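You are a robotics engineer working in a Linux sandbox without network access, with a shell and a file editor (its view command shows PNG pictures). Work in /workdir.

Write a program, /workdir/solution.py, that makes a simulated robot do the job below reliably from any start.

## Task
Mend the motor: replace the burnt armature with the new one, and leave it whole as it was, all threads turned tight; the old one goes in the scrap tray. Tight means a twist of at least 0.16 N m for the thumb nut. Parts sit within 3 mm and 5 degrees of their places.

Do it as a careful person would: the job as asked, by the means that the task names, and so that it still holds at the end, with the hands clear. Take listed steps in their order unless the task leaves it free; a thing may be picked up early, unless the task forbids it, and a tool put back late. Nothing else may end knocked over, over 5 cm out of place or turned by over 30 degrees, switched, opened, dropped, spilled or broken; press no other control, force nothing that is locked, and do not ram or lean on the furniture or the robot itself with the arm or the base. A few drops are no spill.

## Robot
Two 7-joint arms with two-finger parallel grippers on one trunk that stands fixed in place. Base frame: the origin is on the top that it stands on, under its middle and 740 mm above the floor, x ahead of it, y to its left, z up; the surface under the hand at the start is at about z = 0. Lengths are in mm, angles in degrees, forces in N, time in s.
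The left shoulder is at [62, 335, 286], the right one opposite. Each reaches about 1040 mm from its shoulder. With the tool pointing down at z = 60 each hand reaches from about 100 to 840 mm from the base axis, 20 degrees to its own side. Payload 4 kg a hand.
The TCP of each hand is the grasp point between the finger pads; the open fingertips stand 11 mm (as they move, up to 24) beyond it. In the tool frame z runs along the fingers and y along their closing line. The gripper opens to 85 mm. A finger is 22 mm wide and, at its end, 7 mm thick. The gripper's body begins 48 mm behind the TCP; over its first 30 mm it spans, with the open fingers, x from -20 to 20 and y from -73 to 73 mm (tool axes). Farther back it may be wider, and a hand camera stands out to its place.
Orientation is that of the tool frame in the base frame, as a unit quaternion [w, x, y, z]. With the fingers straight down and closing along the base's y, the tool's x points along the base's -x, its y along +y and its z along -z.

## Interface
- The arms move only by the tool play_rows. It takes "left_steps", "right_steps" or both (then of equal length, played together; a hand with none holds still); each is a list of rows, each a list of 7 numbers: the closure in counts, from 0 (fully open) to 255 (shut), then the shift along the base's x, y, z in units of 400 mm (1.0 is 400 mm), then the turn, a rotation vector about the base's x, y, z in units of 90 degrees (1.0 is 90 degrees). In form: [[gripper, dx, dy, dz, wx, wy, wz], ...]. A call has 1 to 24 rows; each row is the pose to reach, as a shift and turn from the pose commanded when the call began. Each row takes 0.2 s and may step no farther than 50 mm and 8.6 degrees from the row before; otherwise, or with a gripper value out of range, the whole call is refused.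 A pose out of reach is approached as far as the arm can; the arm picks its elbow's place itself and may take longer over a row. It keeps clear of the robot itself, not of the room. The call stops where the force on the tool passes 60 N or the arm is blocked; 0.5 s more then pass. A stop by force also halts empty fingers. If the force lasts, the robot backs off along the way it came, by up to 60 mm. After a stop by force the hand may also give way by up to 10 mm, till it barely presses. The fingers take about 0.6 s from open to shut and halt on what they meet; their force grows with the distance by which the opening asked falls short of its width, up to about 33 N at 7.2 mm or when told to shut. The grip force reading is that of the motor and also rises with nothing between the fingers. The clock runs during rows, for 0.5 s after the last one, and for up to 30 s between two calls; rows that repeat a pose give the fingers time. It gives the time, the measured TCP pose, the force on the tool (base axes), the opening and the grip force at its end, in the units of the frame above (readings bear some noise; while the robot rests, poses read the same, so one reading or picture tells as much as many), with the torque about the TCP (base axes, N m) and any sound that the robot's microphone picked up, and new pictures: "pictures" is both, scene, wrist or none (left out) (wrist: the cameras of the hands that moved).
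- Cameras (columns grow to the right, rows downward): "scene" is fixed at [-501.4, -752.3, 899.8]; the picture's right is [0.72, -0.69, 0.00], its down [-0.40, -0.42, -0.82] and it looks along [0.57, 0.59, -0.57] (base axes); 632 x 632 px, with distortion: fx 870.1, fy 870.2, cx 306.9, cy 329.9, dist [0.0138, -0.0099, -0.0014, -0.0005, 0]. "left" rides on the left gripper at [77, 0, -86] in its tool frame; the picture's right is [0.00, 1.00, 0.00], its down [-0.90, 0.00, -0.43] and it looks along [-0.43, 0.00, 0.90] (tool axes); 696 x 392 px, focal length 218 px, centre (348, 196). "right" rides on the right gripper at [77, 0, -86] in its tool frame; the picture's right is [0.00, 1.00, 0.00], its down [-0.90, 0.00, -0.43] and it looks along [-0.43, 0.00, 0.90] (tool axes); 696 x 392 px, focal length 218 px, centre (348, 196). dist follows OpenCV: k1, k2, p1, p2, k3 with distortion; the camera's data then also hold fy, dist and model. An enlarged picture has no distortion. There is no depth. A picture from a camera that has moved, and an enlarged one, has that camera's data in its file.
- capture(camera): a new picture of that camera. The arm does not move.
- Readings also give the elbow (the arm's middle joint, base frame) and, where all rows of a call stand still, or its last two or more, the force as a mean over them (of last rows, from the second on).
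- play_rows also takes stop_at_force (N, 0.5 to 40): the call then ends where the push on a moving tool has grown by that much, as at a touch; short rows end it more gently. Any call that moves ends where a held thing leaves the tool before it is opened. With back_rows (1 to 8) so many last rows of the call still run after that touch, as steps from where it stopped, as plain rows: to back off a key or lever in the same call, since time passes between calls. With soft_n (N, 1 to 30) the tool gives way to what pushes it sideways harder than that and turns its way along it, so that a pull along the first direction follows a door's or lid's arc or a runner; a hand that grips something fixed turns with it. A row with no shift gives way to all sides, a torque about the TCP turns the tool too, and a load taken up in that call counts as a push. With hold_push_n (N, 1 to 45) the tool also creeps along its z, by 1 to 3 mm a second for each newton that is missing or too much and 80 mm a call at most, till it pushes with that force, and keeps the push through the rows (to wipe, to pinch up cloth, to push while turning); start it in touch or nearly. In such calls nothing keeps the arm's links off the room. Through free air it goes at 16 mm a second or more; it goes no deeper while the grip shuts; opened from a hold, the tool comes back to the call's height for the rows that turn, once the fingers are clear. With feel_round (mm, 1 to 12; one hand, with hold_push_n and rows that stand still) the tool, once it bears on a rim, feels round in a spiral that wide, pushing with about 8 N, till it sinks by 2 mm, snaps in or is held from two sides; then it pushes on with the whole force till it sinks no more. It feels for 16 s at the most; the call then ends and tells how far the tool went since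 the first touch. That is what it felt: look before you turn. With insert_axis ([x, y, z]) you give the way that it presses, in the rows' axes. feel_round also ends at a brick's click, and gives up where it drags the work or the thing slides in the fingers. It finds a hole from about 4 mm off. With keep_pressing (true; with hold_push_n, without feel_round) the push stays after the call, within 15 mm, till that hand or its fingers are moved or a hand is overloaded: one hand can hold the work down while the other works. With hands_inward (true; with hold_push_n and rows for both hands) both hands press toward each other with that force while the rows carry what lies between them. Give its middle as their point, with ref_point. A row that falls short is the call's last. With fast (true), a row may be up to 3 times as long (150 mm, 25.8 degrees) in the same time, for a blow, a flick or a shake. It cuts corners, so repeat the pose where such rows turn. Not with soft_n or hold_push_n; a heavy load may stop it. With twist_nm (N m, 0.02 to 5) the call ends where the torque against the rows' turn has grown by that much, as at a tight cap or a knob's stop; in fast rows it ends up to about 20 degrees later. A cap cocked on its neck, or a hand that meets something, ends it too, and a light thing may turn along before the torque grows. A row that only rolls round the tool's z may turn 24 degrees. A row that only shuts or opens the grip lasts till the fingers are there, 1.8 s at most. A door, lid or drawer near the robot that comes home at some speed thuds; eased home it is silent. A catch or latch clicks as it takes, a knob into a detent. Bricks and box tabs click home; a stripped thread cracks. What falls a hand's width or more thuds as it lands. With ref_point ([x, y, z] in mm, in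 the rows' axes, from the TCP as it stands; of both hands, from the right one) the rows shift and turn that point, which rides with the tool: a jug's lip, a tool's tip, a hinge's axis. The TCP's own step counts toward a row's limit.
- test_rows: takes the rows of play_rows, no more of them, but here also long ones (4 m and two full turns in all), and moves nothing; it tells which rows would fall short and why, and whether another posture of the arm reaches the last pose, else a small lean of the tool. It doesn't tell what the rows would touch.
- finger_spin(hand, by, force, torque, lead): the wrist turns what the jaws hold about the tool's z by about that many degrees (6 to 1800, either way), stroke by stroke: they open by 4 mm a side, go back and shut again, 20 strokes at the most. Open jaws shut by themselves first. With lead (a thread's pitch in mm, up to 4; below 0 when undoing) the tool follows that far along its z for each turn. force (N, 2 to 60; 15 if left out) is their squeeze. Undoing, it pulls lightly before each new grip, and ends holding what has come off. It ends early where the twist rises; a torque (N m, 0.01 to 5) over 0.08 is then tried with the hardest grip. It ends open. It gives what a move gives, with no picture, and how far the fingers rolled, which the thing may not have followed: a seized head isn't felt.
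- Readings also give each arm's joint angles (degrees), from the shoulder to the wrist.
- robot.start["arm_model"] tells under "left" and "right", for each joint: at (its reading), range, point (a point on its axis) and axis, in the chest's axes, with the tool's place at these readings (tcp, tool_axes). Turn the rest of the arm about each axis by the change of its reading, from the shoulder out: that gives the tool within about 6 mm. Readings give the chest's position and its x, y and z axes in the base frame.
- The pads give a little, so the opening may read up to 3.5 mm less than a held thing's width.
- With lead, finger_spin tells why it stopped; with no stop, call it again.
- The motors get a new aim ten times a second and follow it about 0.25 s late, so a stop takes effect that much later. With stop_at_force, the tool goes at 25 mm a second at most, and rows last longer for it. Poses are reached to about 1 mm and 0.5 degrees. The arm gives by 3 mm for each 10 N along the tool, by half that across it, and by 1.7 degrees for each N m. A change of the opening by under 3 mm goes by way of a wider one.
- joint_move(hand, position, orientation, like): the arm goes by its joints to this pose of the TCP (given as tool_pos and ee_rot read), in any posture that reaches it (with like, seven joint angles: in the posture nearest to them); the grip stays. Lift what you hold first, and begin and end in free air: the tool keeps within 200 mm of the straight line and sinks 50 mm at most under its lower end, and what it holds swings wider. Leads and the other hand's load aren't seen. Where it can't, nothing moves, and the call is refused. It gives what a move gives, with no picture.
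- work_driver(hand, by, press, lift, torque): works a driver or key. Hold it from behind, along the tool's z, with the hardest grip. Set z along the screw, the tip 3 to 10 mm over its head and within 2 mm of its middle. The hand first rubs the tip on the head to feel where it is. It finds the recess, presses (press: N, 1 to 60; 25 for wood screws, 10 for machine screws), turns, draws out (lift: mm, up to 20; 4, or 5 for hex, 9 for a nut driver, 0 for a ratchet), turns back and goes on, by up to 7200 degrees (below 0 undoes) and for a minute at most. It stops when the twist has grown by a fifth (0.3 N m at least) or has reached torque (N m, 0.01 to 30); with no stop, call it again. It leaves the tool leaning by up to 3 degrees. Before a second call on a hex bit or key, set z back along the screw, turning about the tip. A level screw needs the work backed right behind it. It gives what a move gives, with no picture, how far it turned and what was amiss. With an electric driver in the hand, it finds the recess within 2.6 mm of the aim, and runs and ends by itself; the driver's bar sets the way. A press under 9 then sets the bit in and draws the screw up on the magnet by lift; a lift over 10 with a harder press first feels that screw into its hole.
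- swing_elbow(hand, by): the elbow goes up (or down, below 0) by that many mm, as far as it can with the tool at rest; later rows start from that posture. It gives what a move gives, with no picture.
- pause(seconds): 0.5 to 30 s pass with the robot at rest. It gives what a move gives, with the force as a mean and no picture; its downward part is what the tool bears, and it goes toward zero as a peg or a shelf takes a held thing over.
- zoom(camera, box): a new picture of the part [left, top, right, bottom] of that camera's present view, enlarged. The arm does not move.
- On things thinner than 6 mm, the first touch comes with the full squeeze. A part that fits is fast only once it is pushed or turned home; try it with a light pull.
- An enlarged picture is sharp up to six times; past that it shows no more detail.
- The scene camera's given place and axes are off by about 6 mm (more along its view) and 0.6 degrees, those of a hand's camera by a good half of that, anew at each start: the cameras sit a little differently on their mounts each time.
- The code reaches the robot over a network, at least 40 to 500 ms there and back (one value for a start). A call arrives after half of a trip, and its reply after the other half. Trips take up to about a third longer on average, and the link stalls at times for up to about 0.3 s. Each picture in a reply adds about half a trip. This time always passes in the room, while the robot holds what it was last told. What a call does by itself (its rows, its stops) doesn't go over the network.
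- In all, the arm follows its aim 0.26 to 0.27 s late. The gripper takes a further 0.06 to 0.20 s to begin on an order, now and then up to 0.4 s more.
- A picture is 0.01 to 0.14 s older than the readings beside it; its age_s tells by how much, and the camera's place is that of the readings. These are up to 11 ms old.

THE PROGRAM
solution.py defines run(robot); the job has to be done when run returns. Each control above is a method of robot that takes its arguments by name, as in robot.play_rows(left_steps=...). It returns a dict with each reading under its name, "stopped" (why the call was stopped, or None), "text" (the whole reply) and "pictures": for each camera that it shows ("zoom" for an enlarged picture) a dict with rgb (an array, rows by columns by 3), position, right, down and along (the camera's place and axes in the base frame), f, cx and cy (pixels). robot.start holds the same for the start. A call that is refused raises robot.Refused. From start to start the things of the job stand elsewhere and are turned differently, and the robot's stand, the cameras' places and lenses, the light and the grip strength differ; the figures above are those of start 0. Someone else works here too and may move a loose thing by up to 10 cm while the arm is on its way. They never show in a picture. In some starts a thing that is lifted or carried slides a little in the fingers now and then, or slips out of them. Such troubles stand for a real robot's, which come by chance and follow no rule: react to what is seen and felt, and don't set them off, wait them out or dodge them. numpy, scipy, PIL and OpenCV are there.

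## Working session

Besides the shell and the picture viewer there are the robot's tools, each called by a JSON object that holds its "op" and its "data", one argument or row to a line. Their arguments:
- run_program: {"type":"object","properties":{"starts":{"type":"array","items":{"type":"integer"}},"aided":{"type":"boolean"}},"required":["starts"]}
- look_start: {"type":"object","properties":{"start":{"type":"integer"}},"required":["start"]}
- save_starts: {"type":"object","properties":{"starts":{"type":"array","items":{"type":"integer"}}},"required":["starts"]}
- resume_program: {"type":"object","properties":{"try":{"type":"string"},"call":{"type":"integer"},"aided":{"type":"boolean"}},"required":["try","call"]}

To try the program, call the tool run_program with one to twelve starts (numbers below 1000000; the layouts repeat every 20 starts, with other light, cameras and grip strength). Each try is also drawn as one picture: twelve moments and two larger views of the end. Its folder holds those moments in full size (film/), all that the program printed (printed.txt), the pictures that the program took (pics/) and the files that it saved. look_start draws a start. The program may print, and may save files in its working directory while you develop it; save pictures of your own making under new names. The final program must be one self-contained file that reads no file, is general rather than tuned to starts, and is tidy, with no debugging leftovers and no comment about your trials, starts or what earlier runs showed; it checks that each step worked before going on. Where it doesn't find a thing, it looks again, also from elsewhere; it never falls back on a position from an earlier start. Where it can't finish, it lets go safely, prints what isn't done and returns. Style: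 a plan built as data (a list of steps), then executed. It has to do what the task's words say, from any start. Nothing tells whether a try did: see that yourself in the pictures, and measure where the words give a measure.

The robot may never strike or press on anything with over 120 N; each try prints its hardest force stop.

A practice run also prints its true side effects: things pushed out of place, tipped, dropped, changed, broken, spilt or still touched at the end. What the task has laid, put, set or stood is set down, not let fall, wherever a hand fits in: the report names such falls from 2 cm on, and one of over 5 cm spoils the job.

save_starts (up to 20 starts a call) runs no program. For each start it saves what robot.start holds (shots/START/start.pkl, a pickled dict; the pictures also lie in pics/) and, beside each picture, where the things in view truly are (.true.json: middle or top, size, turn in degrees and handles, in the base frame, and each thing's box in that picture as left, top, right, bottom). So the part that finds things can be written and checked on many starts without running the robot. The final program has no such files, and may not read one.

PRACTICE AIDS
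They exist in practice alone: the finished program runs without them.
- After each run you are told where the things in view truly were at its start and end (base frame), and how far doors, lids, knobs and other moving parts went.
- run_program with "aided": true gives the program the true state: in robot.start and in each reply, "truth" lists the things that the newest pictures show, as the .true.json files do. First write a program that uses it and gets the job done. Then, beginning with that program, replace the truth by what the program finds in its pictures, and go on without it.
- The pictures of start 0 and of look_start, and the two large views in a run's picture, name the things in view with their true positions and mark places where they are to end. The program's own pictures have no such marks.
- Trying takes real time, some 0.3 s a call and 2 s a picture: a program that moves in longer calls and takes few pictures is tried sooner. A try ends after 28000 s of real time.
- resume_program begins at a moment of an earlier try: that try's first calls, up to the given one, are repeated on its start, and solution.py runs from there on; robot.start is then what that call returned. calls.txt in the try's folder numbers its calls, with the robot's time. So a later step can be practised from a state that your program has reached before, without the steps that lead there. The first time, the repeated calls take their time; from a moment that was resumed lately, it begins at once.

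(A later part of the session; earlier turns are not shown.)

View /tmp/m0.png

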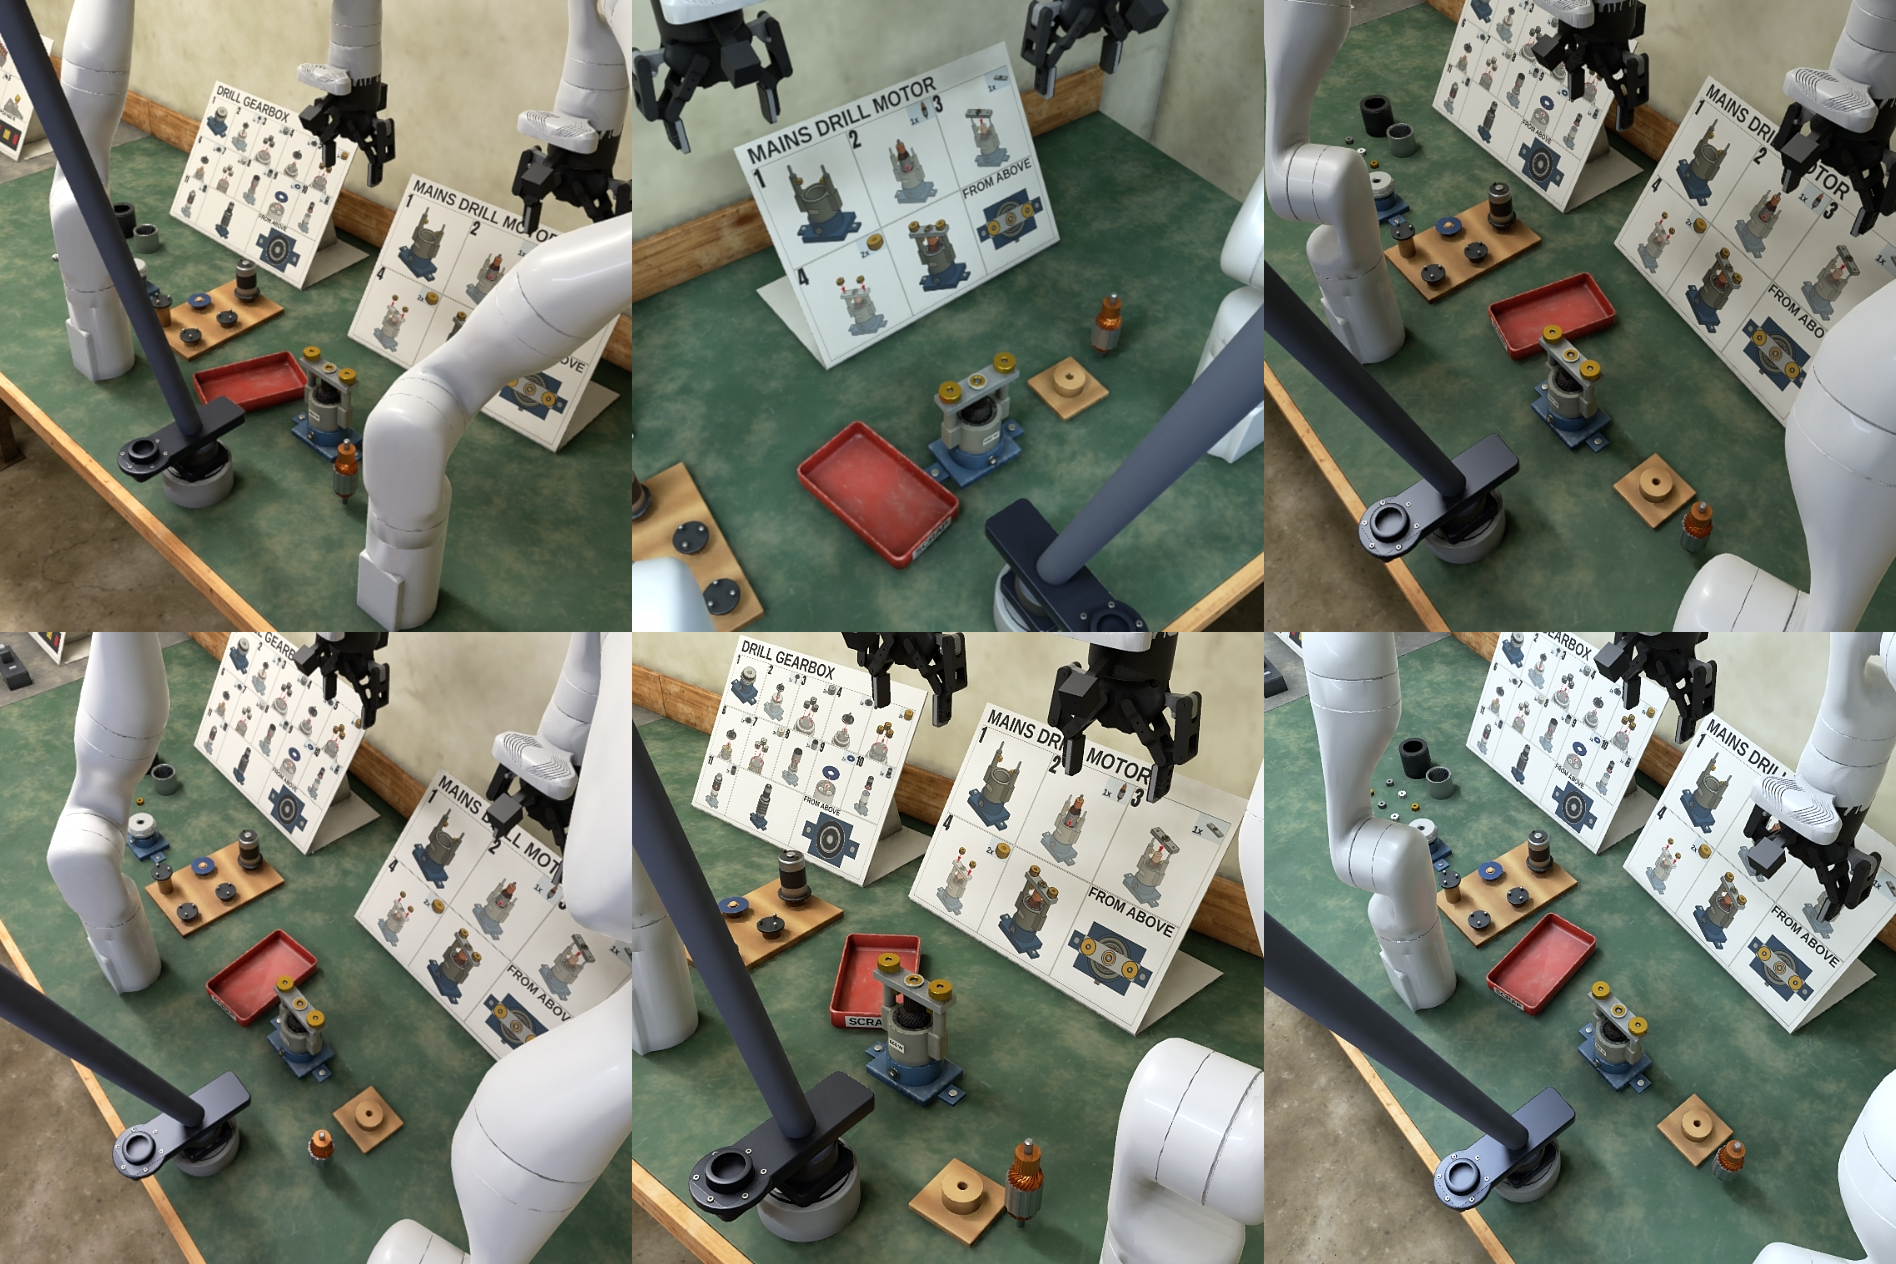

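```bash
mkdir -p /workdir/dev; cd /workdir; cat > dev/base.py <<'EOF'
import numpy as np, cv2, pickle, time
from scipy.spatial.transform import Rotation as Rot

def quat_rot(q): return Rot.from_quat([q[1],q[2],q[3],q[0]])
DOWN = Rot.from_matrix([[-1,0,0],[0,1,0],[0,0,-1]])
def down(yaw=0., tilt=0.):
    return Rot.from_euler('z',yaw,degrees=True)*Rot.from_euler('y',tilt,degrees=True)*DOWN

class Hand:
    def __init__(s, robot, side):
        s.robot=robot; s.side=side; s.r=robot.start; s.grip=0
    @property
    def pos(s): return np.array(s.r[s.side+'_tool_pos'],float)
    @property
    def rot(s): return quat_rot(s.r[s.side+'_ee_rot'])
    def play(s, rows, **k):
        s.r=s.robot.play_rows(**{s.side+'_steps':[[float(x) for x in r] for r in rows]},**k)
        return s.r
    def move(s,pos=None,rot=None,grip=None,step=40,turn=8,hold=0,**k):
        if grip is not None: s.grip=grip
        d=np.zeros(3) if pos is None else np.array(pos,float)-s.pos
        w=np.zeros(3) if rot is None else np.degrees((rot*s.rot.inv()).as_rotvec())
        n=max(1,int(np.ceil(max(np.linalg.norm(d)/step,np.linalg.norm(w)/turn))))
        if n+hold>24:
            f=20/n
            s.play([[s.grip,*(d*f*i/20/400),*(w*f*i/20/90)] for i in range(1,21)],**{a:b for a,b in k.items() if a!='pictures'})
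            if s.r['stopped']: return s.r
            return s.move(pos,rot,grip,step,turn,hold,**k)
        rows=[[s.grip,*(d*i/n/400),*(w*i/n/90)] for i in range(1,n+1)]
        rows+=[rows[-1]]*hold
        return s.play(rows,**k)
    def show(s,tag=''):
        r=s.r;h=s.side
        print(tag,'t',r['time'],'pos',r[h+'_tool_pos'],'q',r[h+'_ee_rot'],'F',r[h+'_contact_force'],'T',r[h+'_torque'],'gap',r[h+'_finger_gap'],'gf',r[h+'_gripper_force'],'J',r[h+'_joint angles'],'stop',r['stopped'])

def project(p,P):
    P=np.asarray(P,float)-np.asarray(p['position'])
    z=P@np.asarray(p['along'])
    return np.stack([p['cx']+p['f']*(P@np.asarray(p['right']))/z,p['cy']+p.get('fy',p['f'])*(P@np.asarray(p['down']))/z],-1)
def zoom_at(robot,cam,pic,P,half):
    u,v=project(pic,P)
    return robot.zoom(camera=cam,box=[int(u-half),int(v-half),int(u+half),int(v+half)])
EOF
cat dev/base.py > solution.py; cat >> solution.py <<'EOF'

def run(robot):
    R=Hand(robot,'right')
    sc=robot.start['pictures']['scene']
    r=zoom_at(robot,'scene',sc,[200,-60,80],70); print(r['text']); print({k:v for k,v in r['pictures']['zoom'].items() if k!='rgb'}, r['pictures']['zoom']['rgb'].shape)
    r=zoom_at(robot,'scene',sc,[227,-288,60],50)
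    r=zoom_at(robot,'scene',sc,[500,-180,130],170)
    R.move([200,-60,300],down(0)); R.show()
    R.move([200,-60,200],down(0),pictures='both'); R.show()
    p=R.r['pictures']['right']
    r=zoom_at(robot,'right',p,[200,-60,130],80); print(r['text']); print({k:v for k,v in r['pictures']['zoom'].items() if k!='rgb'}, r['pictures']['zoom']['rgb'].shape)
    R.move([280,-60,200],down(0),pictures='wrist'); R.show()
    p=R.r['pictures']['right']
    r=zoom_at(robot,'right',p,[200,-60,130],80)
    R.move([280,-288,200],down(0),pictures='wrist'); R.show()
    R.move([170,-288,170],down(0),pictures='wrist'); R.show()
    p=R.r['pictures']['right']
    r=zoom_at(robot,'right',p,[227,-288,70],80)
    print(R.r['text'])
EOF
```

```text
(no output)
```

{"op": "run_program", "data": {
  "starts": [1],
  "aided": true
}}

```text
start 1: the program ran to its end; ended at 12 s after 11 calls; force stops 0; side effects: none; picture: runs/002_start1/film.png
truly, at the start (base frame, mm): new armature middle [227.0, -288.0, 59.0], turned -142.0 degrees; end bracket middle [200.0, -60.0, 129.0], turned -90.0 degrees; thumb nut middle [200.0, -24.0, 139.0], turned -90.0 degrees; thumb nut middle [200.0, -96.0, 139.0], turned -90.0 degrees; burnt armature middle [200.0, -60.0, 75.0], turned -90.0 degrees; scrap tray top [212.0, 68.0, 4.0], turned -77.0 degrees; motor leaflet middle [522.0, -180.0, 133.0], turned -87.0 degrees; wooden armature block middle [210.0, -215.0, 14.0], turned -90.0 degrees; drill motor middle [350.0, 305.0, 53.0], turned 90.0 degrees; planet carrier middle [270.0, 265.0, 28.0], turned 140.0 degrees; scrap tray middle [212.0, 68.0, 14.0], turned -77.0 degrees
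truly, at the end (base frame, mm): new armature middle [227.0, -288.0, 59.0], turned -142.0 degrees; end bracket middle [200.0, -60.0, 129.0], turned -90.0 degrees; thumb nut middle [200.0, -24.0, 139.0], turned -90.0 degrees; thumb nut middle [200.0, -96.0, 139.0], turned -90.0 degrees; burnt armature middle [200.0, -60.0, 75.0], turned -90.0 degrees; scrap tray top [212.0, 68.0, 4.0], turned -77.0 degrees; wooden armature block middle [210.0, -215.0, 14.0], turned -90.0 degrees; motor leaflet middle [522.0, -180.0, 133.0], turned -87.0 degrees; scrap tray middle [212.0, 68.0, 14.0], turned -77.0 degrees; drill motor middle [350.0, 305.0, 53.0], turned 90.0 degrees; planet carrier middle [270.0, 265.0, 28.0], turned 140.0 degrees
4.51 times; it has an f, cx and cy of its own
{'position': array([-217.5,  278.8,  794.4]), 'right': array([-0.5633, -0.8263,  0.    ]), 'down': array([-0.6057,  0.413 , -0.6801]), 'along': array([ 0.5619, -0.3831, -0.7331]), 'f': 3546.0, 'cx': 139.5, 'cy': -54.5, 'age_s': 0.048} (632, 632, 3)
 t 3.4 pos [200.8, -59.7, 300.4] q [0.001, -0.001, 1.0, -0.001] F [-0.9, 0.6, 0.1] T [0.03, 0.01, -0.01] gap 85.0 gf 0.0 J [121.0, -1.1, 58.7, 108.5, 1.1, 72.1, 117.4] stop None
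 t 4.7 pos [199.7, -60.4, 199.9] q [0.0, 0.0, 1.0, -0.001] F [-0.4, -1.2, -0.7] T [0.02, 0.01, 0.02] gap 85.0 gf 0.0 J [114.9, 11.3, 61.5, 121.7, -12.2, 53.6, 133.5] stop None
2.45 times; it has an f, cx and cy of its own
{'position': array([123.4, -60.6, 287. ]), 'right': array([ 9.e-04,  1.e+00, -3.e-04]), 'down': array([ 9.026e-01, -8.000e-04,  4.304e-01]), 'along': array([ 4.304e-01, -6.000e-04, -9.026e-01]), 'f': 534.9, 'cx': 345.6, 'cy': 193.6, 'age_s': 0.035} (392, 696, 3)
 t 6.5 pos [279.7, -59.4, 199.3] q [-0.001, 0.0, 1.0, 0.0] F [0.7, -0.1, 0.5] T [-0.02, 0.06, -0.01] gap 85.0 gf 0.0 J [96.9, 19.0, 59.5, 114.7, -19.6, 57.1, 152.1] stop None
 t 8.8 pos [279.6, -290.2, 200.2] q [0.0, 0.0, 1.0, 0.004] F [0.3, 0.4, 0.4] T [0.0, -0.02, 0.0] gap 85.0 gf 0.0 J [88.8, -15.0, 67.8, 133.2, 16.8, 53.6, 148.2] stop None
 t 11.6 pos [195.8, -287.9, 177.7] q [0.0, 0.0, 1.0, -0.001] F [0.1, -0.2, 0.1] T [-0.01, -0.02, 0.0] gap 85.0 gf 0.1 J [49.3, -15.0, 24.8, 145.0, 8.3, 49.0, 149.3] stop None
time: 11.6
left_tool_pos: [454.8, 67.5, 365.6]
left_ee_rot: [0.0, 0.0, 1.0, 0.0]
left_contact_force: [0.1, 0.0, 0.4]
left_torque: [-0.03, 0.03, -0.01]
left_finger_gap: 85.0
left_gripper_force: 0.0
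left_joint angles: [24.1, 23.2, -15.5, 67.3, 6.0, 90.3, 141.6]
left_elbow: [208.7, 268.1, 674.0]
right_tool_pos: [195.8, -287.9, 177.7]
right_ee_rot: [0.0, 0.0, 1.0, -0.001]
right_contact_force: [0.1, -0.2, 0.1]
right_torque: [-0.01, -0.02, 0.0]
right_finger_gap: 85.0
right_gripper_force: 0.1
right_joint angles: [49.3, -15.0, 24.8, 145.0, 8.3, 49.0, 149.3]
right_elbow: [-5.2, -413.9, 692.7]
right hand out of reach, approached as far as the arm can: row 3 (row 3: joint 4 at its end (1 is at the shoulder); short by 28.0 mm and 0.0 degrees)
right joints allow a turn about the tool's z of: [320.0, 0.0]
chest position: [0.2, -0.1, 285.7]
chest axes: [[1.0, 0.0, 0.0], [0.0, 1.0, 0.0], [0.0, 0.0, 1.0]]
```

```bash
cd /workdir; ls -R runs/002_start1; cat runs/002_start1/calls.txt; head -c 1500 runs/002_start1/printed.txt
```

```text
runs/002_start1:
calls.txt
film
film.png
pics
printed.txt
solution.py

runs/002_start1/film:
00_0s.png
01_0s.png
02_5s.png
03_5s.png
04_5s.png
05_5s.png
06_12s.png
07_12s.png
08_12s.png
09_12s.png
10_12s.png
11_12s.png

runs/002_start1/pics:
000_left.json
000_left.png
000_right.json
000_right.png
000_scene.json
000_scene.png
001_zoom.json
001_zoom.png
002_zoom.json
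002_zoom.png
003_zoom.json
003_zoom.png
005_right.json
005_right.png
005_scene.json
005_scene.png
006_zoom.json
006_zoom.png
007_right.json
007_right.png
008_zoom.json
008_zoom.png
009_right.json
009_right.png
010_right.json
010_right.png
012_zoom.json
012_zoom.png
1 0.1 s zoom
2 0.5 s zoom
3 0.8 s zoom
4 3.4 s play_rows
5 4.7 s play_rows
6 5.1 s zoom
7 6.5 s play_rows
8 6.8 s zoom
9 8.8 s play_rows
10 11.6 s play_rows
11 11.9 s zoom
4.51 times; it has an f, cx and cy of its own
{'position': array([-217.5,  278.8,  794.4]), 'right': array([-0.5633, -0.8263,  0.    ]), 'down': array([-0.6057,  0.413 , -0.6801]), 'along': array([ 0.5619, -0.3831, -0.7331]), 'f': 3546.0, 'cx': 139.5, 'cy': -54.5, 'age_s': 0.048} (632, 632, 3)
 t 3.4 pos [200.8, -59.7, 300.4] q [0.001, -0.001, 1.0, -0.001] F [-0.9, 0.6, 0.1] T [0.03, 0.01, -0.01] gap 85.0 gf 0.0 J [121.0, -1.1, 58.7, 108.5, 1.1, 72.1, 117.4] stop None
 t 4.7 pos [199.7, -60.4, 199.9] q [0.0, 0.0, 1.0, -0.001] F [-0.4, -1.2, -0.7] T [0.02, 0.01, 0.02] gap 85.0 gf 0.0 J [114.9, 11.3, 61.5, 121.7, -12.2, 53.6, 133.5] stop None
2.45 times; it has an f, cx and cy of its own
{'position': array([123.4, -60.6, 287. ]), 'right': array([ 9.e-04,  1.e+00, -3.e-04]), 'down': array([ 9.026e-01, -8.000e-04,  4.304e-01]), 'along': array([ 4.304e-01, -6.000e-04, -9.026e-01]), 'f': 534.9, 'cx': 345.6, 'cy': 193.6, 'age_s': 0.035} (392, 696, 3)
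 t 6.5 pos [279.7, -59.4, 199.3] q [-0.001, 0.0, 1.0, 0.0] F [0.7, -0.1, 0.5] T [-0.02, 0.06, -0.01] gap 85.0 gf 0.0 J [96.9, 19.0, 59.5, 114.7, -19.6, 57.1, 152.1] stop None
 t 8.8 pos [279.6, -290.2, 200.2] q [0.0, 0.0, 1.0, 0.004] F [0.3, 0.4, 0.4] T [0.0, -0.02, 0.0] gap 85.0 gf 0.0 J [88.8, -15.0, 67.8, 133.2, 16.8, 53.6, 148.2] stop None
 t 11.6 pos [195.8, -287.9, 177.7] q [0.0, 0.0, 1.0, -0.001] F [0.1, -0.2, 0.1] T [-0.01, -0.02, 0.0] gap 85.0 gf 0.1 J [49.3, -15.0, 24.8, 145.0, 8.3, 49.0, 149.3] stop None
time: 11.6
left_tool_
```

View /workdir/runs/002_start1/film.png

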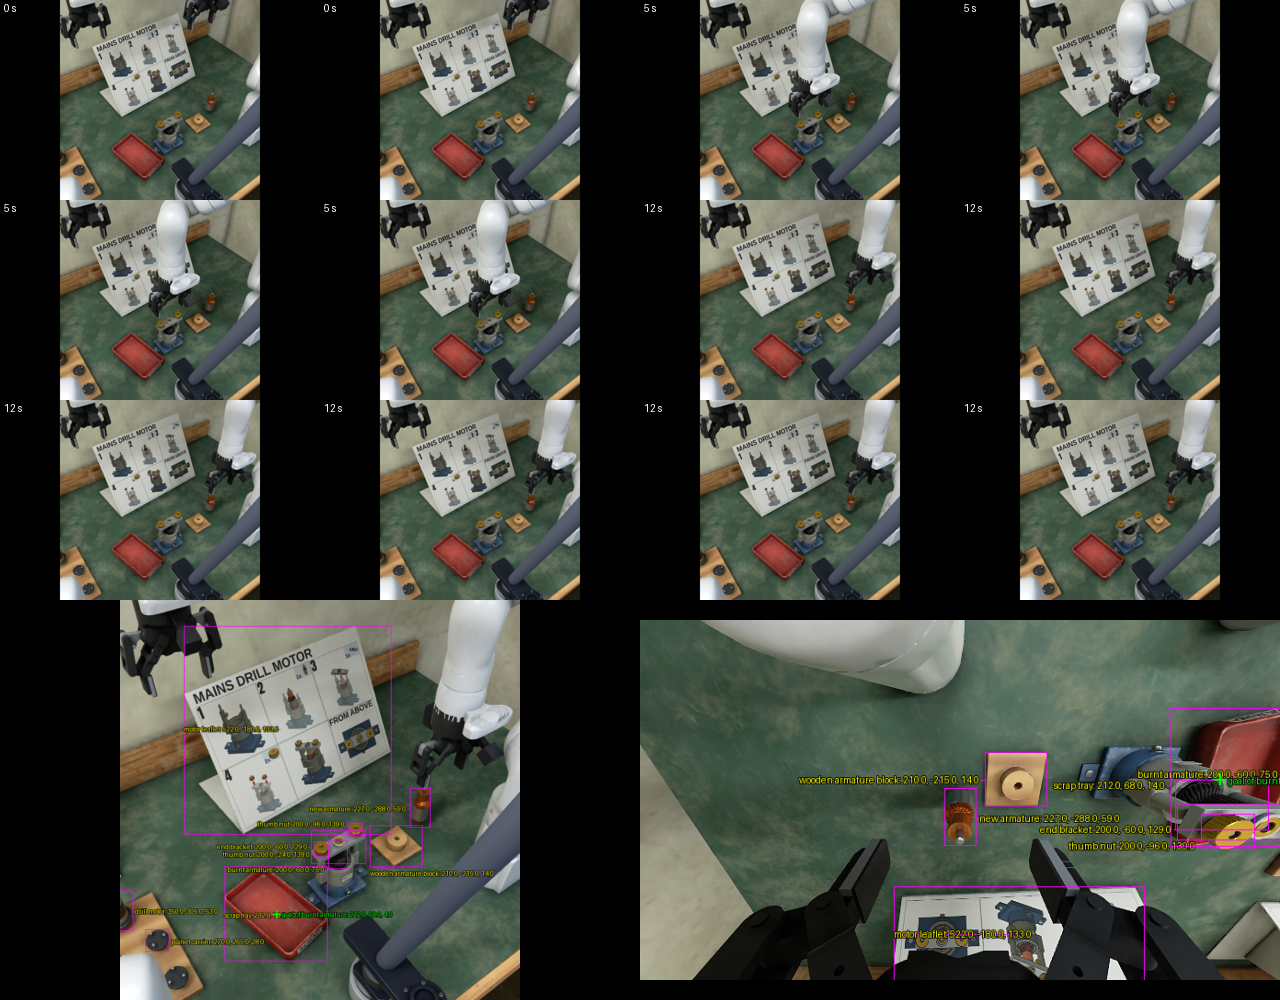

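```bash
cd /workdir; cat > dev/mont.py <<'EOF'
import sys
from PIL import Image, ImageDraw
def mont(files,out,cols=2,scale=1.0):
    ims=[Image.open(f).convert('RGB') for f in files]
    ims=[i.resize((int(i.width*scale),int(i.height*scale)),Image.LANCZOS) for i in ims]
    w=max(i.width for i in ims); 
    rows=[ims[k:k+cols] for k in range(0,len(ims),cols)]
    H=sum(max(i.height for i in r) for r in rows)
    W=Image.new('RGB',(w*cols,H)); y=0;k=0
    for r in rows:
        for j,i in enumerate(r):
            W.paste(i,(j*w,y)); ImageDraw.Draw(W).text((j*w+3,y+3),'/'.join(files[k].split('/')[-3::2]),fill=(255,255,0)); k+=1
        y+=max(i.height for i in r)
    W.save(out)
if __name__=='__main__':
    mont(sys.argv[4:],sys.argv[1],int(sys.argv[2]),float(sys.argv[3]))
EOF
p=runs/002_start1/pics; python3 dev/mont.py /tmp/a.png 3 1 $p/001_zoom.png $p/002_zoom.png $p/003_zoom.png;  python3 dev/mont.py /tmp/b.png 2 1 $p/005_right.png $p/006_zoom.png $p/007_right.png $p/008_zoom.png $p/009_right.png $p/012_zoom.png
```

```text
(no output)
```

View /tmp/a.png

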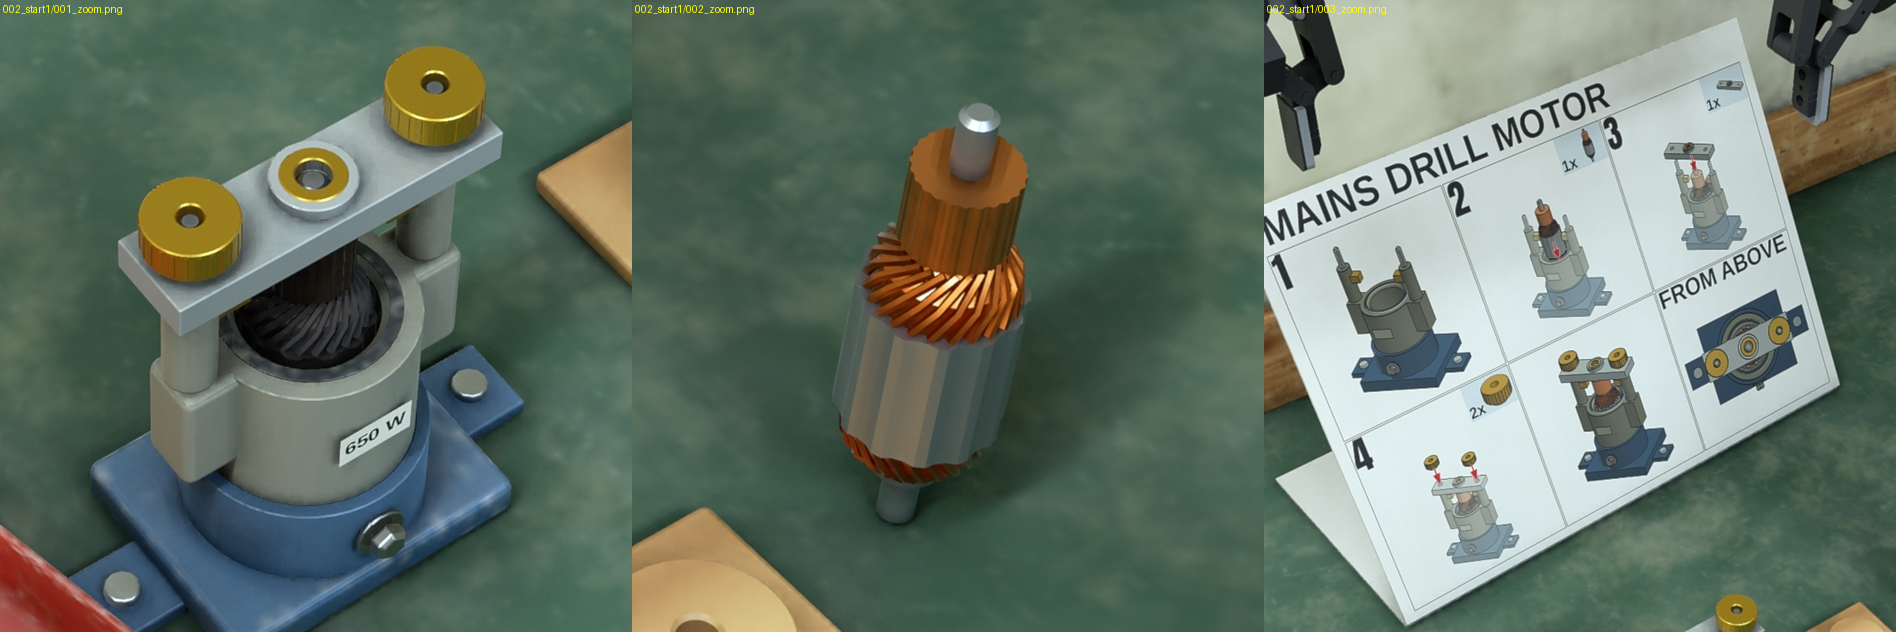

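View /tmp/b.png

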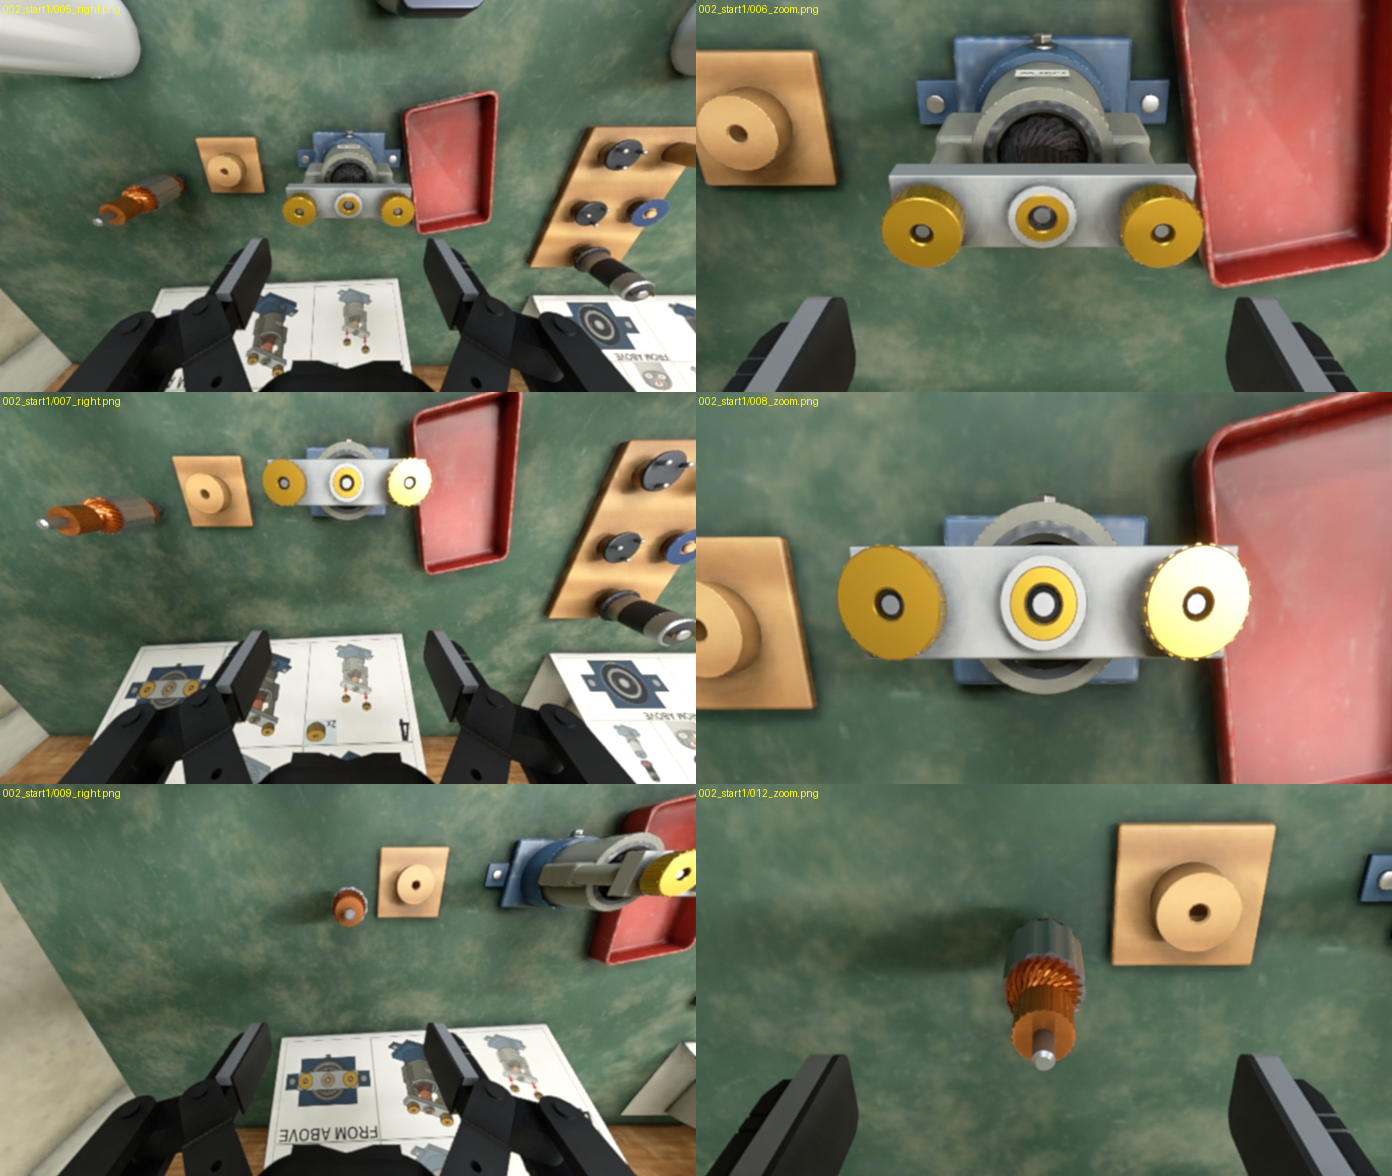

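```bash
cd /workdir; cat dev/base.py > solution.py; cat >> solution.py <<'EOF'

def truth(r,names=('thumb nut',)):
    t=r.get('truth')
    if t is None: print('no truth'); return
    if isinstance(t,dict): t=t.get('things',t)
    for x in t:
        if x['name'] in names: print('   T',{k:v for k,v in x.items() if k not in('box','size')})

def run(robot):
    R=Hand(robot,'right')
    sc=robot.start['pictures']['scene']
    print(type(robot.start['truth']), [m for m in dir(robot) if not m.startswith('_')])
    R.move([200,-96,300],down(0)); R.show()
    for g in (50,100,130,160,190,220,255,130):
        R.move(grip=g); R.show(str(g))
    R.move([200,-96,190],down(0)); R.show()
    R.move([200,-96,160],down(0),pictures='both',step=10); R.show()
    zoom_at(robot,'scene',sc,[200,-80,140],45)
    for i in range(4):
        R.r=robot.finger_spin(hand='right',by=-720,lead=-1.0,force=20)
        print(R.r['text']); print([k for k in R.r if not k.startswith('left')])
        R.show()
        r=zoom_at(robot,'scene',sc,[200,-80,140],45); truth(r)
        if R.r['right_finger_gap']<25: break
EOF
```

```text
(no output)
```

{"op": "run_program", "data": {
  "starts": [1],
  "aided": true
}}

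```text
start 1: the program ran to its end; ended at 247 s after 20 calls; force stops 0; side effects: mr nut2 is still touched; picture: runs/003_start1/film.png
truly, at the start (base frame, mm): new armature middle [227.0, -288.0, 59.0], turned -142.0 degrees; end bracket middle [200.0, -60.0, 129.0], turned -90.0 degrees; thumb nut middle [200.0, -24.0, 139.0], turned -90.0 degrees; thumb nut middle [200.0, -96.0, 139.0], turned -90.0 degrees; burnt armature middle [200.0, -60.0, 75.0], turned -90.0 degrees; scrap tray top [212.0, 68.0, 4.0], turned -77.0 degrees; motor leaflet middle [522.0, -180.0, 133.0], turned -87.0 degrees; wooden armature block middle [210.0, -215.0, 14.0], turned -90.0 degrees; drill motor middle [350.0, 305.0, 53.0], turned 90.0 degrees; planet carrier middle [270.0, 265.0, 28.0], turned 140.0 degrees; scrap tray middle [212.0, 68.0, 14.0], turned -77.0 degrees
truly, at the end (base frame, mm): new armature middle [227.0, -288.0, 59.0], turned -142.0 degrees; end bracket middle [200.0, -60.0, 129.0], turned -90.0 degrees; thumb nut middle [200.0, -24.0, 139.0], turned -90.0 degrees; thumb nut middle [200.0, -96.0, 150.0], turned -35.0 degrees; burnt armature middle [200.0, -60.0, 75.0], turned -90.0 degrees; scrap tray top [212.0, 68.0, 4.0], turned -77.0 degrees; wooden armature block middle [210.0, -215.0, 14.0], turned -90.0 degrees; scrap tray middle [212.0, 68.0, 14.0], turned -77.0 degrees; motor leaflet middle [522.0, -180.0, 133.0], turned -87.0 degrees; planet carrier middle [190.0, 265.0, 28.0], turned 115.0 degrees; planet carrier middle [270.0, 265.0, 28.0], turned 140.0 degrees; drill motor middle [350.0, 305.0, 53.0], turned 90.0 degrees; wooden parts board middle [270.0, 305.0, 28.0], turned -90.0 degrees
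e: [-0.02, 0.02, 0.03]
right_finger_gap: 35.2
right_gripper_force: 0.0
right_joint angles: [1.0, 31.9, -82.1, 125.9, 38.5, 58.0, 94.2]
right_elbow: [277.7, -338.8, 643.5]
chest position: [0.2, -0.1, 285.7]
chest axes: [[1.0, 0.0, 0.0], [0.0, 1.0, 0.0], [0.0, 0.0, 1.0]]
fingers rolled: -720.0
strokes: 6
['stopped', 'text', 'time', 'right_tool_pos', 'right_ee_rot', 'right_contact_force', 'right_mean force', 'right_torque', 'right_finger_gap', 'right_gripper_force', 'right_joint angles', 'right_elbow', 'chest position', 'chest axes', 'fingers rolled', 'strokes', 'truth', 'pictures']
 t 222.5 pos [199.3, -95.5, 165.3] q [-0.002, -0.174, 0.985, -0.016] F [0.1, 0.4, 1.0] T [-0.02, 0.02, 0.03] gap 35.2 gf 0.0 J [1.0, 31.9, -82.1, 125.9, 38.5, 58.0, 94.2] stop None
   T {'name': 'thumb nut', 'centre': [200.0, -24.0, 139.0], 'yaw': -90.0, 'tilt': 0, 'foot_top_z': [132.0, 146.0]}
   T {'name': 'thumb nut', 'centre': [200.0, -96.0, 144.0], 'yaw': 35.0, 'tilt': 0, 'foot_top_z': [137.0, 151.0]}
time: 246.7
left_tool_pos: [454.6, 67.9, 365.6]
left_ee_rot: [0.0, 0.0, 1.0, 0.0]
left_contact_force: [0.3, -0.7, 0.1]
left_torque: [-0.02, 0.01, 0.03]
left_finger_gap: 85.0
left_gripper_force: 0.0
left_joint angles: [23.9, 23.2, -15.6, 67.4, 6.1, 90.2, 141.6]
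left_elbow: [212.4, 267.2, 672.2]
right_tool_pos: [200.4, -95.9, 171.7]
right_ee_rot: [0.013, 0.907, -0.42, 0.009]
right_contact_force: [-0.7, -0.4, 0.5]
right_torque: [-0.01, 0.0, -0.02]
right_finger_gap: 23.1
right_gripper_force: 40.4
right_joint angles: [7.7, 64.1, -110.5, 125.5, 56.4, 91.6, 172.3]
right_elbow: [431.4, -291.4, 475.4]
chest position: [0.2, -0.1, 285.7]
chest axes: [[1.0, 0.0, 0.0], [0.0, 1.0, 0.0], [0.0, 0.0, 1.0]]
fingers rolled: -290.0
strokes: 3
stopped: it has come off its thread and is still held
['stopped', 'text', 'time', 'right_tool_pos', 'right_ee_rot', 'right_contact_force', 'right_torque', 'right_finger_gap', 'right_gripper_force', 'right_joint angles', 'right_elbow', 'chest position', 'chest axes', 'fingers rolled', 'strokes', 'truth', 'pictures']
 t 246.7 pos [200.4, -95.9, 171.7] q [0.013, 0.907, -0.42, 0.009] F [-0.7, -0.4, 0.5] T [-0.01, 0.0, -0.02] gap 23.1 gf 40.4 J [7.7, 64.1, -110.5, 125.5, 56.4, 91.6, 172.3] stop it has come off its thread and is still held
   T {'name': 'thumb nut', 'centre': [200.0, -24.0, 139.0], 'yaw': -90.0, 'tilt': 0, 'foot_top_z': [132.0, 146.0]}
   T {'name': 'thumb nut', 'centre': [200.0, -96.0, 150.0], 'yaw': -35.0, 'tilt': 2, 'foot_top_z': [143.0, 158.0]}
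```

```bash
cd /workdir; p=runs/003_start1; grep -E '^( t |[0-9]+ t|   T|fingers|strokes|<cl|stopped)' $p/printed.txt | cut -c1-220; cat $p/calls.txt | tail -12; ls $p/pics/*zoom.png;  python3 dev/mont.py /tmp/a.png 3 0.8 $p/pics/*zoom.png $p/pics/01*_right.png
```

```text
<class 'list'> ['Refused', 'start']
 t 2.2 pos [200.8, -96.0, 300.3] q [0.001, 0.0, 1.0, -0.001] F [-0.9, 0.6, 0.1] T [0.03, 0.01, -0.01] gap 85.0 gf 0.0 J [116.9, -8.2, 51.7, 112.6, 6.9, 72.7, 112.5] stop None
50 t 3.3 pos [201.1, -96.3, 300.2] q [0.0, 0.0, 1.0, 0.0] F [-0.5, -1.1, -0.9] T [0.01, -0.01, -0.02] gap 68.0 gf 0.0 J [116.9, -8.3, 51.8, 112.6, 6.8, 72.6, 112.5] stop None
100 t 4.4 pos [201.1, -96.3, 300.2] q [0.0, 0.0, 1.0, 0.0] F [-0.6, -0.4, -0.9] T [0.0, 0.01, -0.01] gap 52.1 gf 0.1 J [116.9, -8.3, 51.8, 112.6, 6.8, 72.6, 112.5] stop None
130 t 5.6 pos [201.0, -96.3, 300.2] q [0.0, 0.0, 1.0, 0.0] F [0.2, 0.8, 0.6] T [0.01, 0.0, 0.02] gap 41.8 gf 0.0 J [116.9, -8.3, 51.8, 112.7, 6.8, 72.6, 112.5] stop None
160 t 6.7 pos [201.0, -96.3, 300.1] q [0.0, 0.0, 1.0, 0.0] F [-0.2, 0.6, -0.5] T [0.02, -0.02, -0.02] gap 32.0 gf 0.0 J [116.9, -8.3, 51.8, 112.7, 6.8, 72.6, 112.5] stop None
190 t 7.8 pos [201.0, -96.3, 300.1] q [0.0, 0.0, 1.0, 0.0] F [0.0, 0.4, -0.8] T [-0.02, -0.03, 0.0] gap 21.9 gf 0.1 J [116.9, -8.3, 51.8, 112.7, 6.8, 72.6, 112.5] stop None
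220 t 9.1 pos [201.0, -96.3, 300.1] q [0.0, 0.0, 1.0, 0.0] F [-0.1, 0.2, 1.6] T [-0.01, 0.01, 0.01] gap 11.5 gf 0.0 J [116.9, -8.3, 51.8, 112.7, 6.8, 72.6, 112.5] stop None
255 t 10.3 pos [201.0, -96.3, 300.0] q [0.0, 0.0, 1.0, 0.0] F [0.8, -0.5, 0.1] T [-0.01, 0.0, 0.02] gap 0.0 gf 30.5 J [116.9, -8.3, 51.8, 112.7, 6.8, 72.6, 112.5] stop None
130 t 11.6 pos [201.0, -96.4, 300.0] q [0.0, 0.0, 1.0, 0.0] F [0.3, 0.5, 0.7] T [0.03, -0.03, 0.04] gap 41.5 gf 0.1 J [116.9, -8.3, 51.8, 112.7, 6.8, 72.6, 112.5] stop None
 t 13.0 pos [199.0, -95.5, 190.5] q [0.0, 0.0, 1.0, -0.001] F [-0.1, 0.8, -0.4] T [0.0, 0.0, -0.01] gap 41.5 gf 0.0 J [114.7, 6.2, 61.2, 127.4, -7.0, 49.9, 131.0] stop None
 t 14.5 pos [200.4, -96.6, 159.4] q [0.0, 0.0, 1.0, -0.001] F [-0.7, -0.1, 0.3] T [-0.01, 0.01, -0.02] gap 41.5 gf 0.1 J [108.3, 11.7, 58.1, 130.8, -14.3, 43.9, 139.7] stop None
fingers rolled: -500.0
strokes: 6
 t 82.0 pos [199.6, -95.7, 160.7] q [-0.007, -0.174, 0.985, -0.004] F [0.8, -0.8, -0.2] T [-0.01, 0.02, 0.01] gap 36.3 gf 0.1 J [60.2, 8.8, 1.9, 128.6, -0.9, 43.5, 142.3] stop None
   T {'name': 'thumb nut', 'centre': [200.0, -24.0, 139.0], 'yaw': -90.0, 'tilt': 0, 'foot_top_z': [132.0, 146.0]}
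   T {'name': 'thumb nut', 'centre': [200.0, -96.0, 140.0], 'yaw': 39.0, 'tilt': 0, 'foot_top_z': [133.0, 147.0]}
fingers rolled: -720.0
strokes: 5
 t 150.7 pos [200.9, -95.3, 162.7] q [-0.005, -0.169, 0.986, -0.01] F [-0.3, 0.4, -0.5] T [0.0, 0.01, 0.0] gap 35.2 gf 0.1 J [28.8, 11.7, -34.8, 127.1, 9.7, 44.9, 129.3] stop None
   T {'name': 'thumb nut', 'centre': [200.0, -24.0, 139.0], 'yaw': -90.0, 'tilt': 0, 'foot_top_z': [132.0, 146.0]}
   T {'name': 'thumb nut', 'centre': [200.0, -96.0, 142.0], 'yaw': 35.0, 'tilt': 0, 'foot_top_z': [135.0, 149.0]}
fingers rolled: -720.0
strokes: 6
 t 222.5 pos [199.3, -95.5, 165.3] q [-0.002, -0.174, 0.985, -0.016] F [0.1, 0.4, 1.0] T [-0.02, 0.02, 0.03] gap 35.2 gf 0.0 J [1.0, 31.9, -82.1, 125.9, 38.5, 58.0, 94.2] stop None
   T {'name': 'thumb nut', 'centre': [200.0, -24.0, 139.0], 'yaw': -90.0, 'tilt': 0, 'foot_top_z': [132.0, 146.0]}
   T {'name': 'thumb nut', 'centre': [200.0, -96.0, 144.0], 'yaw': 35.0, 'tilt': 0, 'foot_top_z': [137.0, 151.0]}
fingers rolled: -290.0
strokes: 3
stopped: it has come off its thread and is still held
 t 246.7 pos [200.4, -95.9, 171.7] q [0.013, 0.907, -0.42, 0.009] F [-0.7, -0.4, 0.5] T [-0.01, 0.0, -0.02] gap 23.1 gf 40.4 J [7.7, 64.1, -110.5, 125.5, 56.4, 91.6, 172.3] stop it has come off its thread and is still he
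   T {'name': 'thumb nut', 'centre': [200.0, -24.0, 139.0], 'yaw': -90.0, 'tilt': 0, 'foot_top_z': [132.0, 146.0]}
   T {'name': 'thumb nut', 'centre': [200.0, -96.0, 150.0], 'yaw': -35.0, 'tilt': 2, 'foot_top_z': [143.0, 158.0]}
9 11.6 s play_rows
10 13.0 s play_rows
11 14.5 s play_rows
12 14.9 s zoom
13 82.0 s finger_spin
14 82.2 s zoom
15 150.7 s finger_spin
16 150.9 s zoom
17 222.5 s finger_spin
18 222.7 s zoom
19 246.7 s finger_spin
20 246.9 s zoom
runs/003_start1/pics/014_zoom.png
runs/003_start1/pics/017_zoom.png
runs/003_start1/pics/020_zoom.png
runs/003_start1/pics/023_zoom.png
runs/003_start1/pics/026_zoom.png
```

View /tmp/a.png

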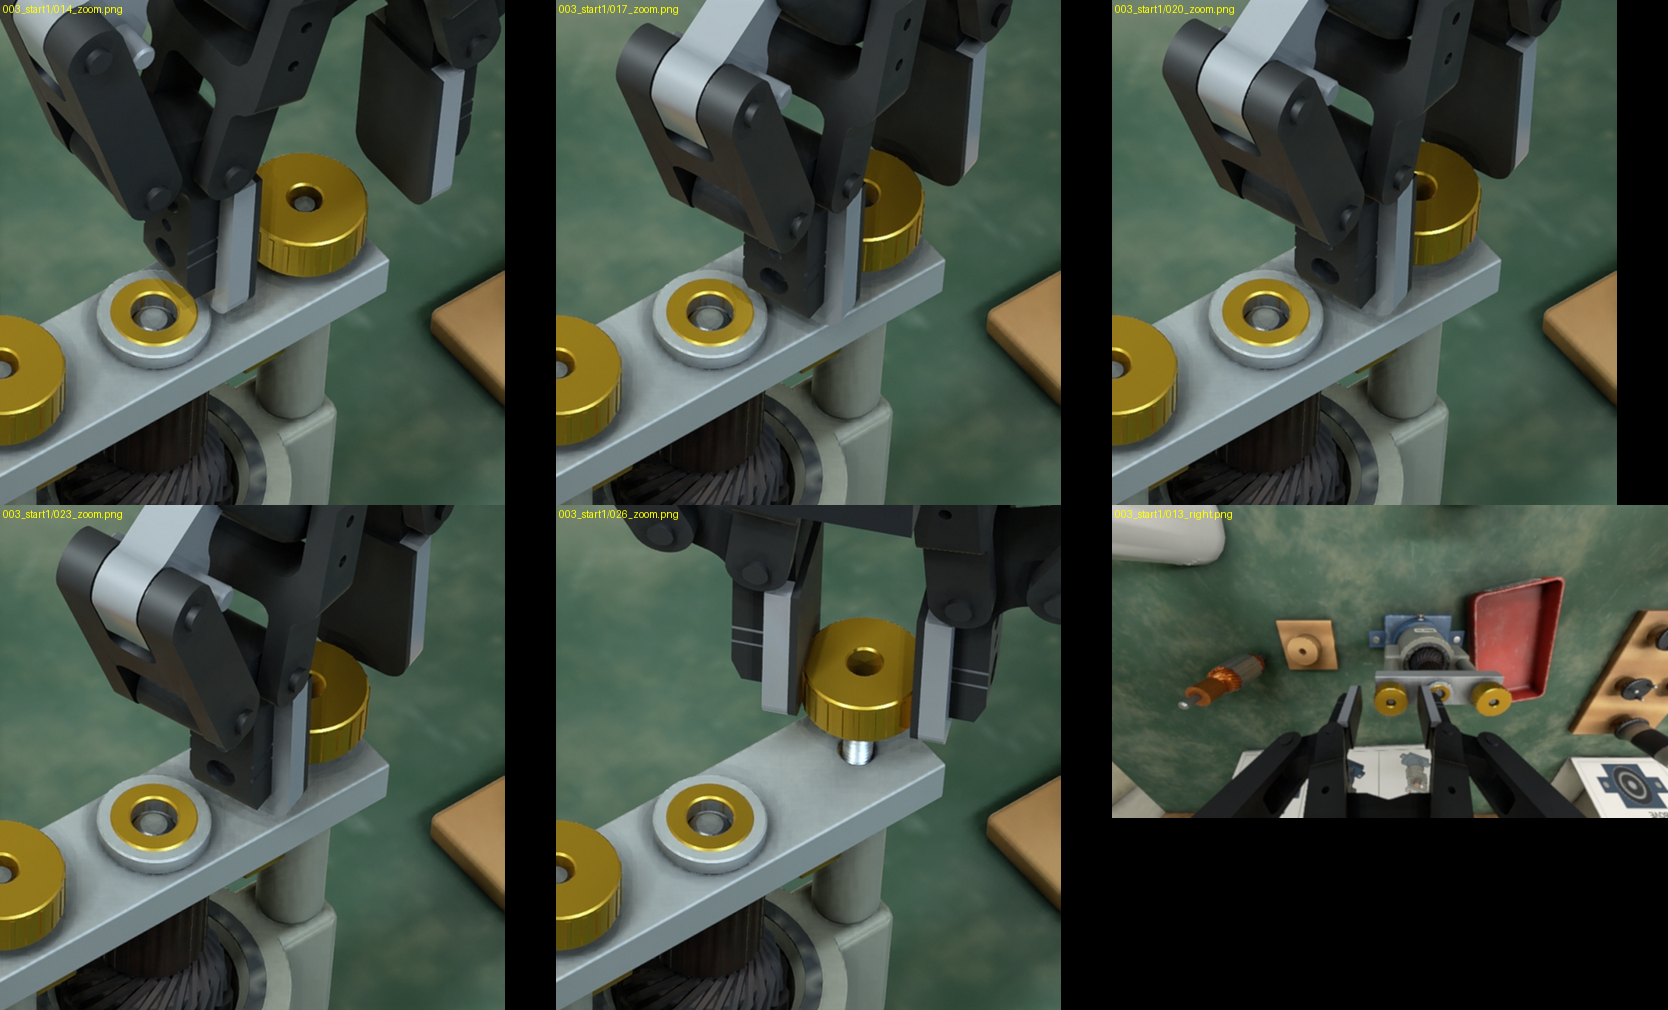

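```bash
cd /workdir; cat >> dev/base.py <<'EOF'

def truth(r,names=('thumb nut',)):
    for x in r.get('truth',[]):
        if x['name'] in names: print('   T',{k:v for k,v in x.items() if k not in('box','size')})
EOF
cat dev/base.py > solution.py; cat >> solution.py <<'EOF'

def run(robot):
    R=Hand(robot,'right'); R.grip=255
    R.move(R.pos+[0,0,30],step=10); R.show()
    print([l for l in R.r['text'].split('\n') if not l.startswith(('left_','right_','chest'))])
    R.move([200,-96,200],down(90),pictures='both'); R.show()
    R.move([200,-96,200],down(0),pictures='both'); R.show()
    p=R.r['pictures']['right']; sc=R.r['pictures']['scene']
    zoom_at(robot,'right',p,[200,-96,180],40)
    zoom_at(robot,'scene',sc,[200,-96,150],45)
    # fine moves
    for ax in (0,1,2):
        for d in (0.3,0.3,0.3,0.3,-0.3,-0.3,-0.3,-0.3,-0.3,1,-1):
            v=[0,0,0]; v[ax]=d/400
            R.play([[255,*v,0,0,0]]); print(ax,d,R.pos,R.r['right_ee_rot'],R.r['time'])
    R.r=robot.pause(seconds=2); R.show()
    R.r=robot.swing_elbow(hand='right',by=200); R.show(); print(R.r['right_elbow'])
    L=Hand(robot,'left')
    L.r=R.r
    L.move([330,100,300],down(0)); L.show()
    L.move([250,40,210],down(90,-0),pictures='wrist'); L.show()
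    L.move([250,40,210],down(-90,-0),pictures='wrist'); L.show()
    p=L.r['pictures']['left']
    zoom_at(robot,'left',p,[200,-96,165],35)
EOF
```

```text
(no output)
```

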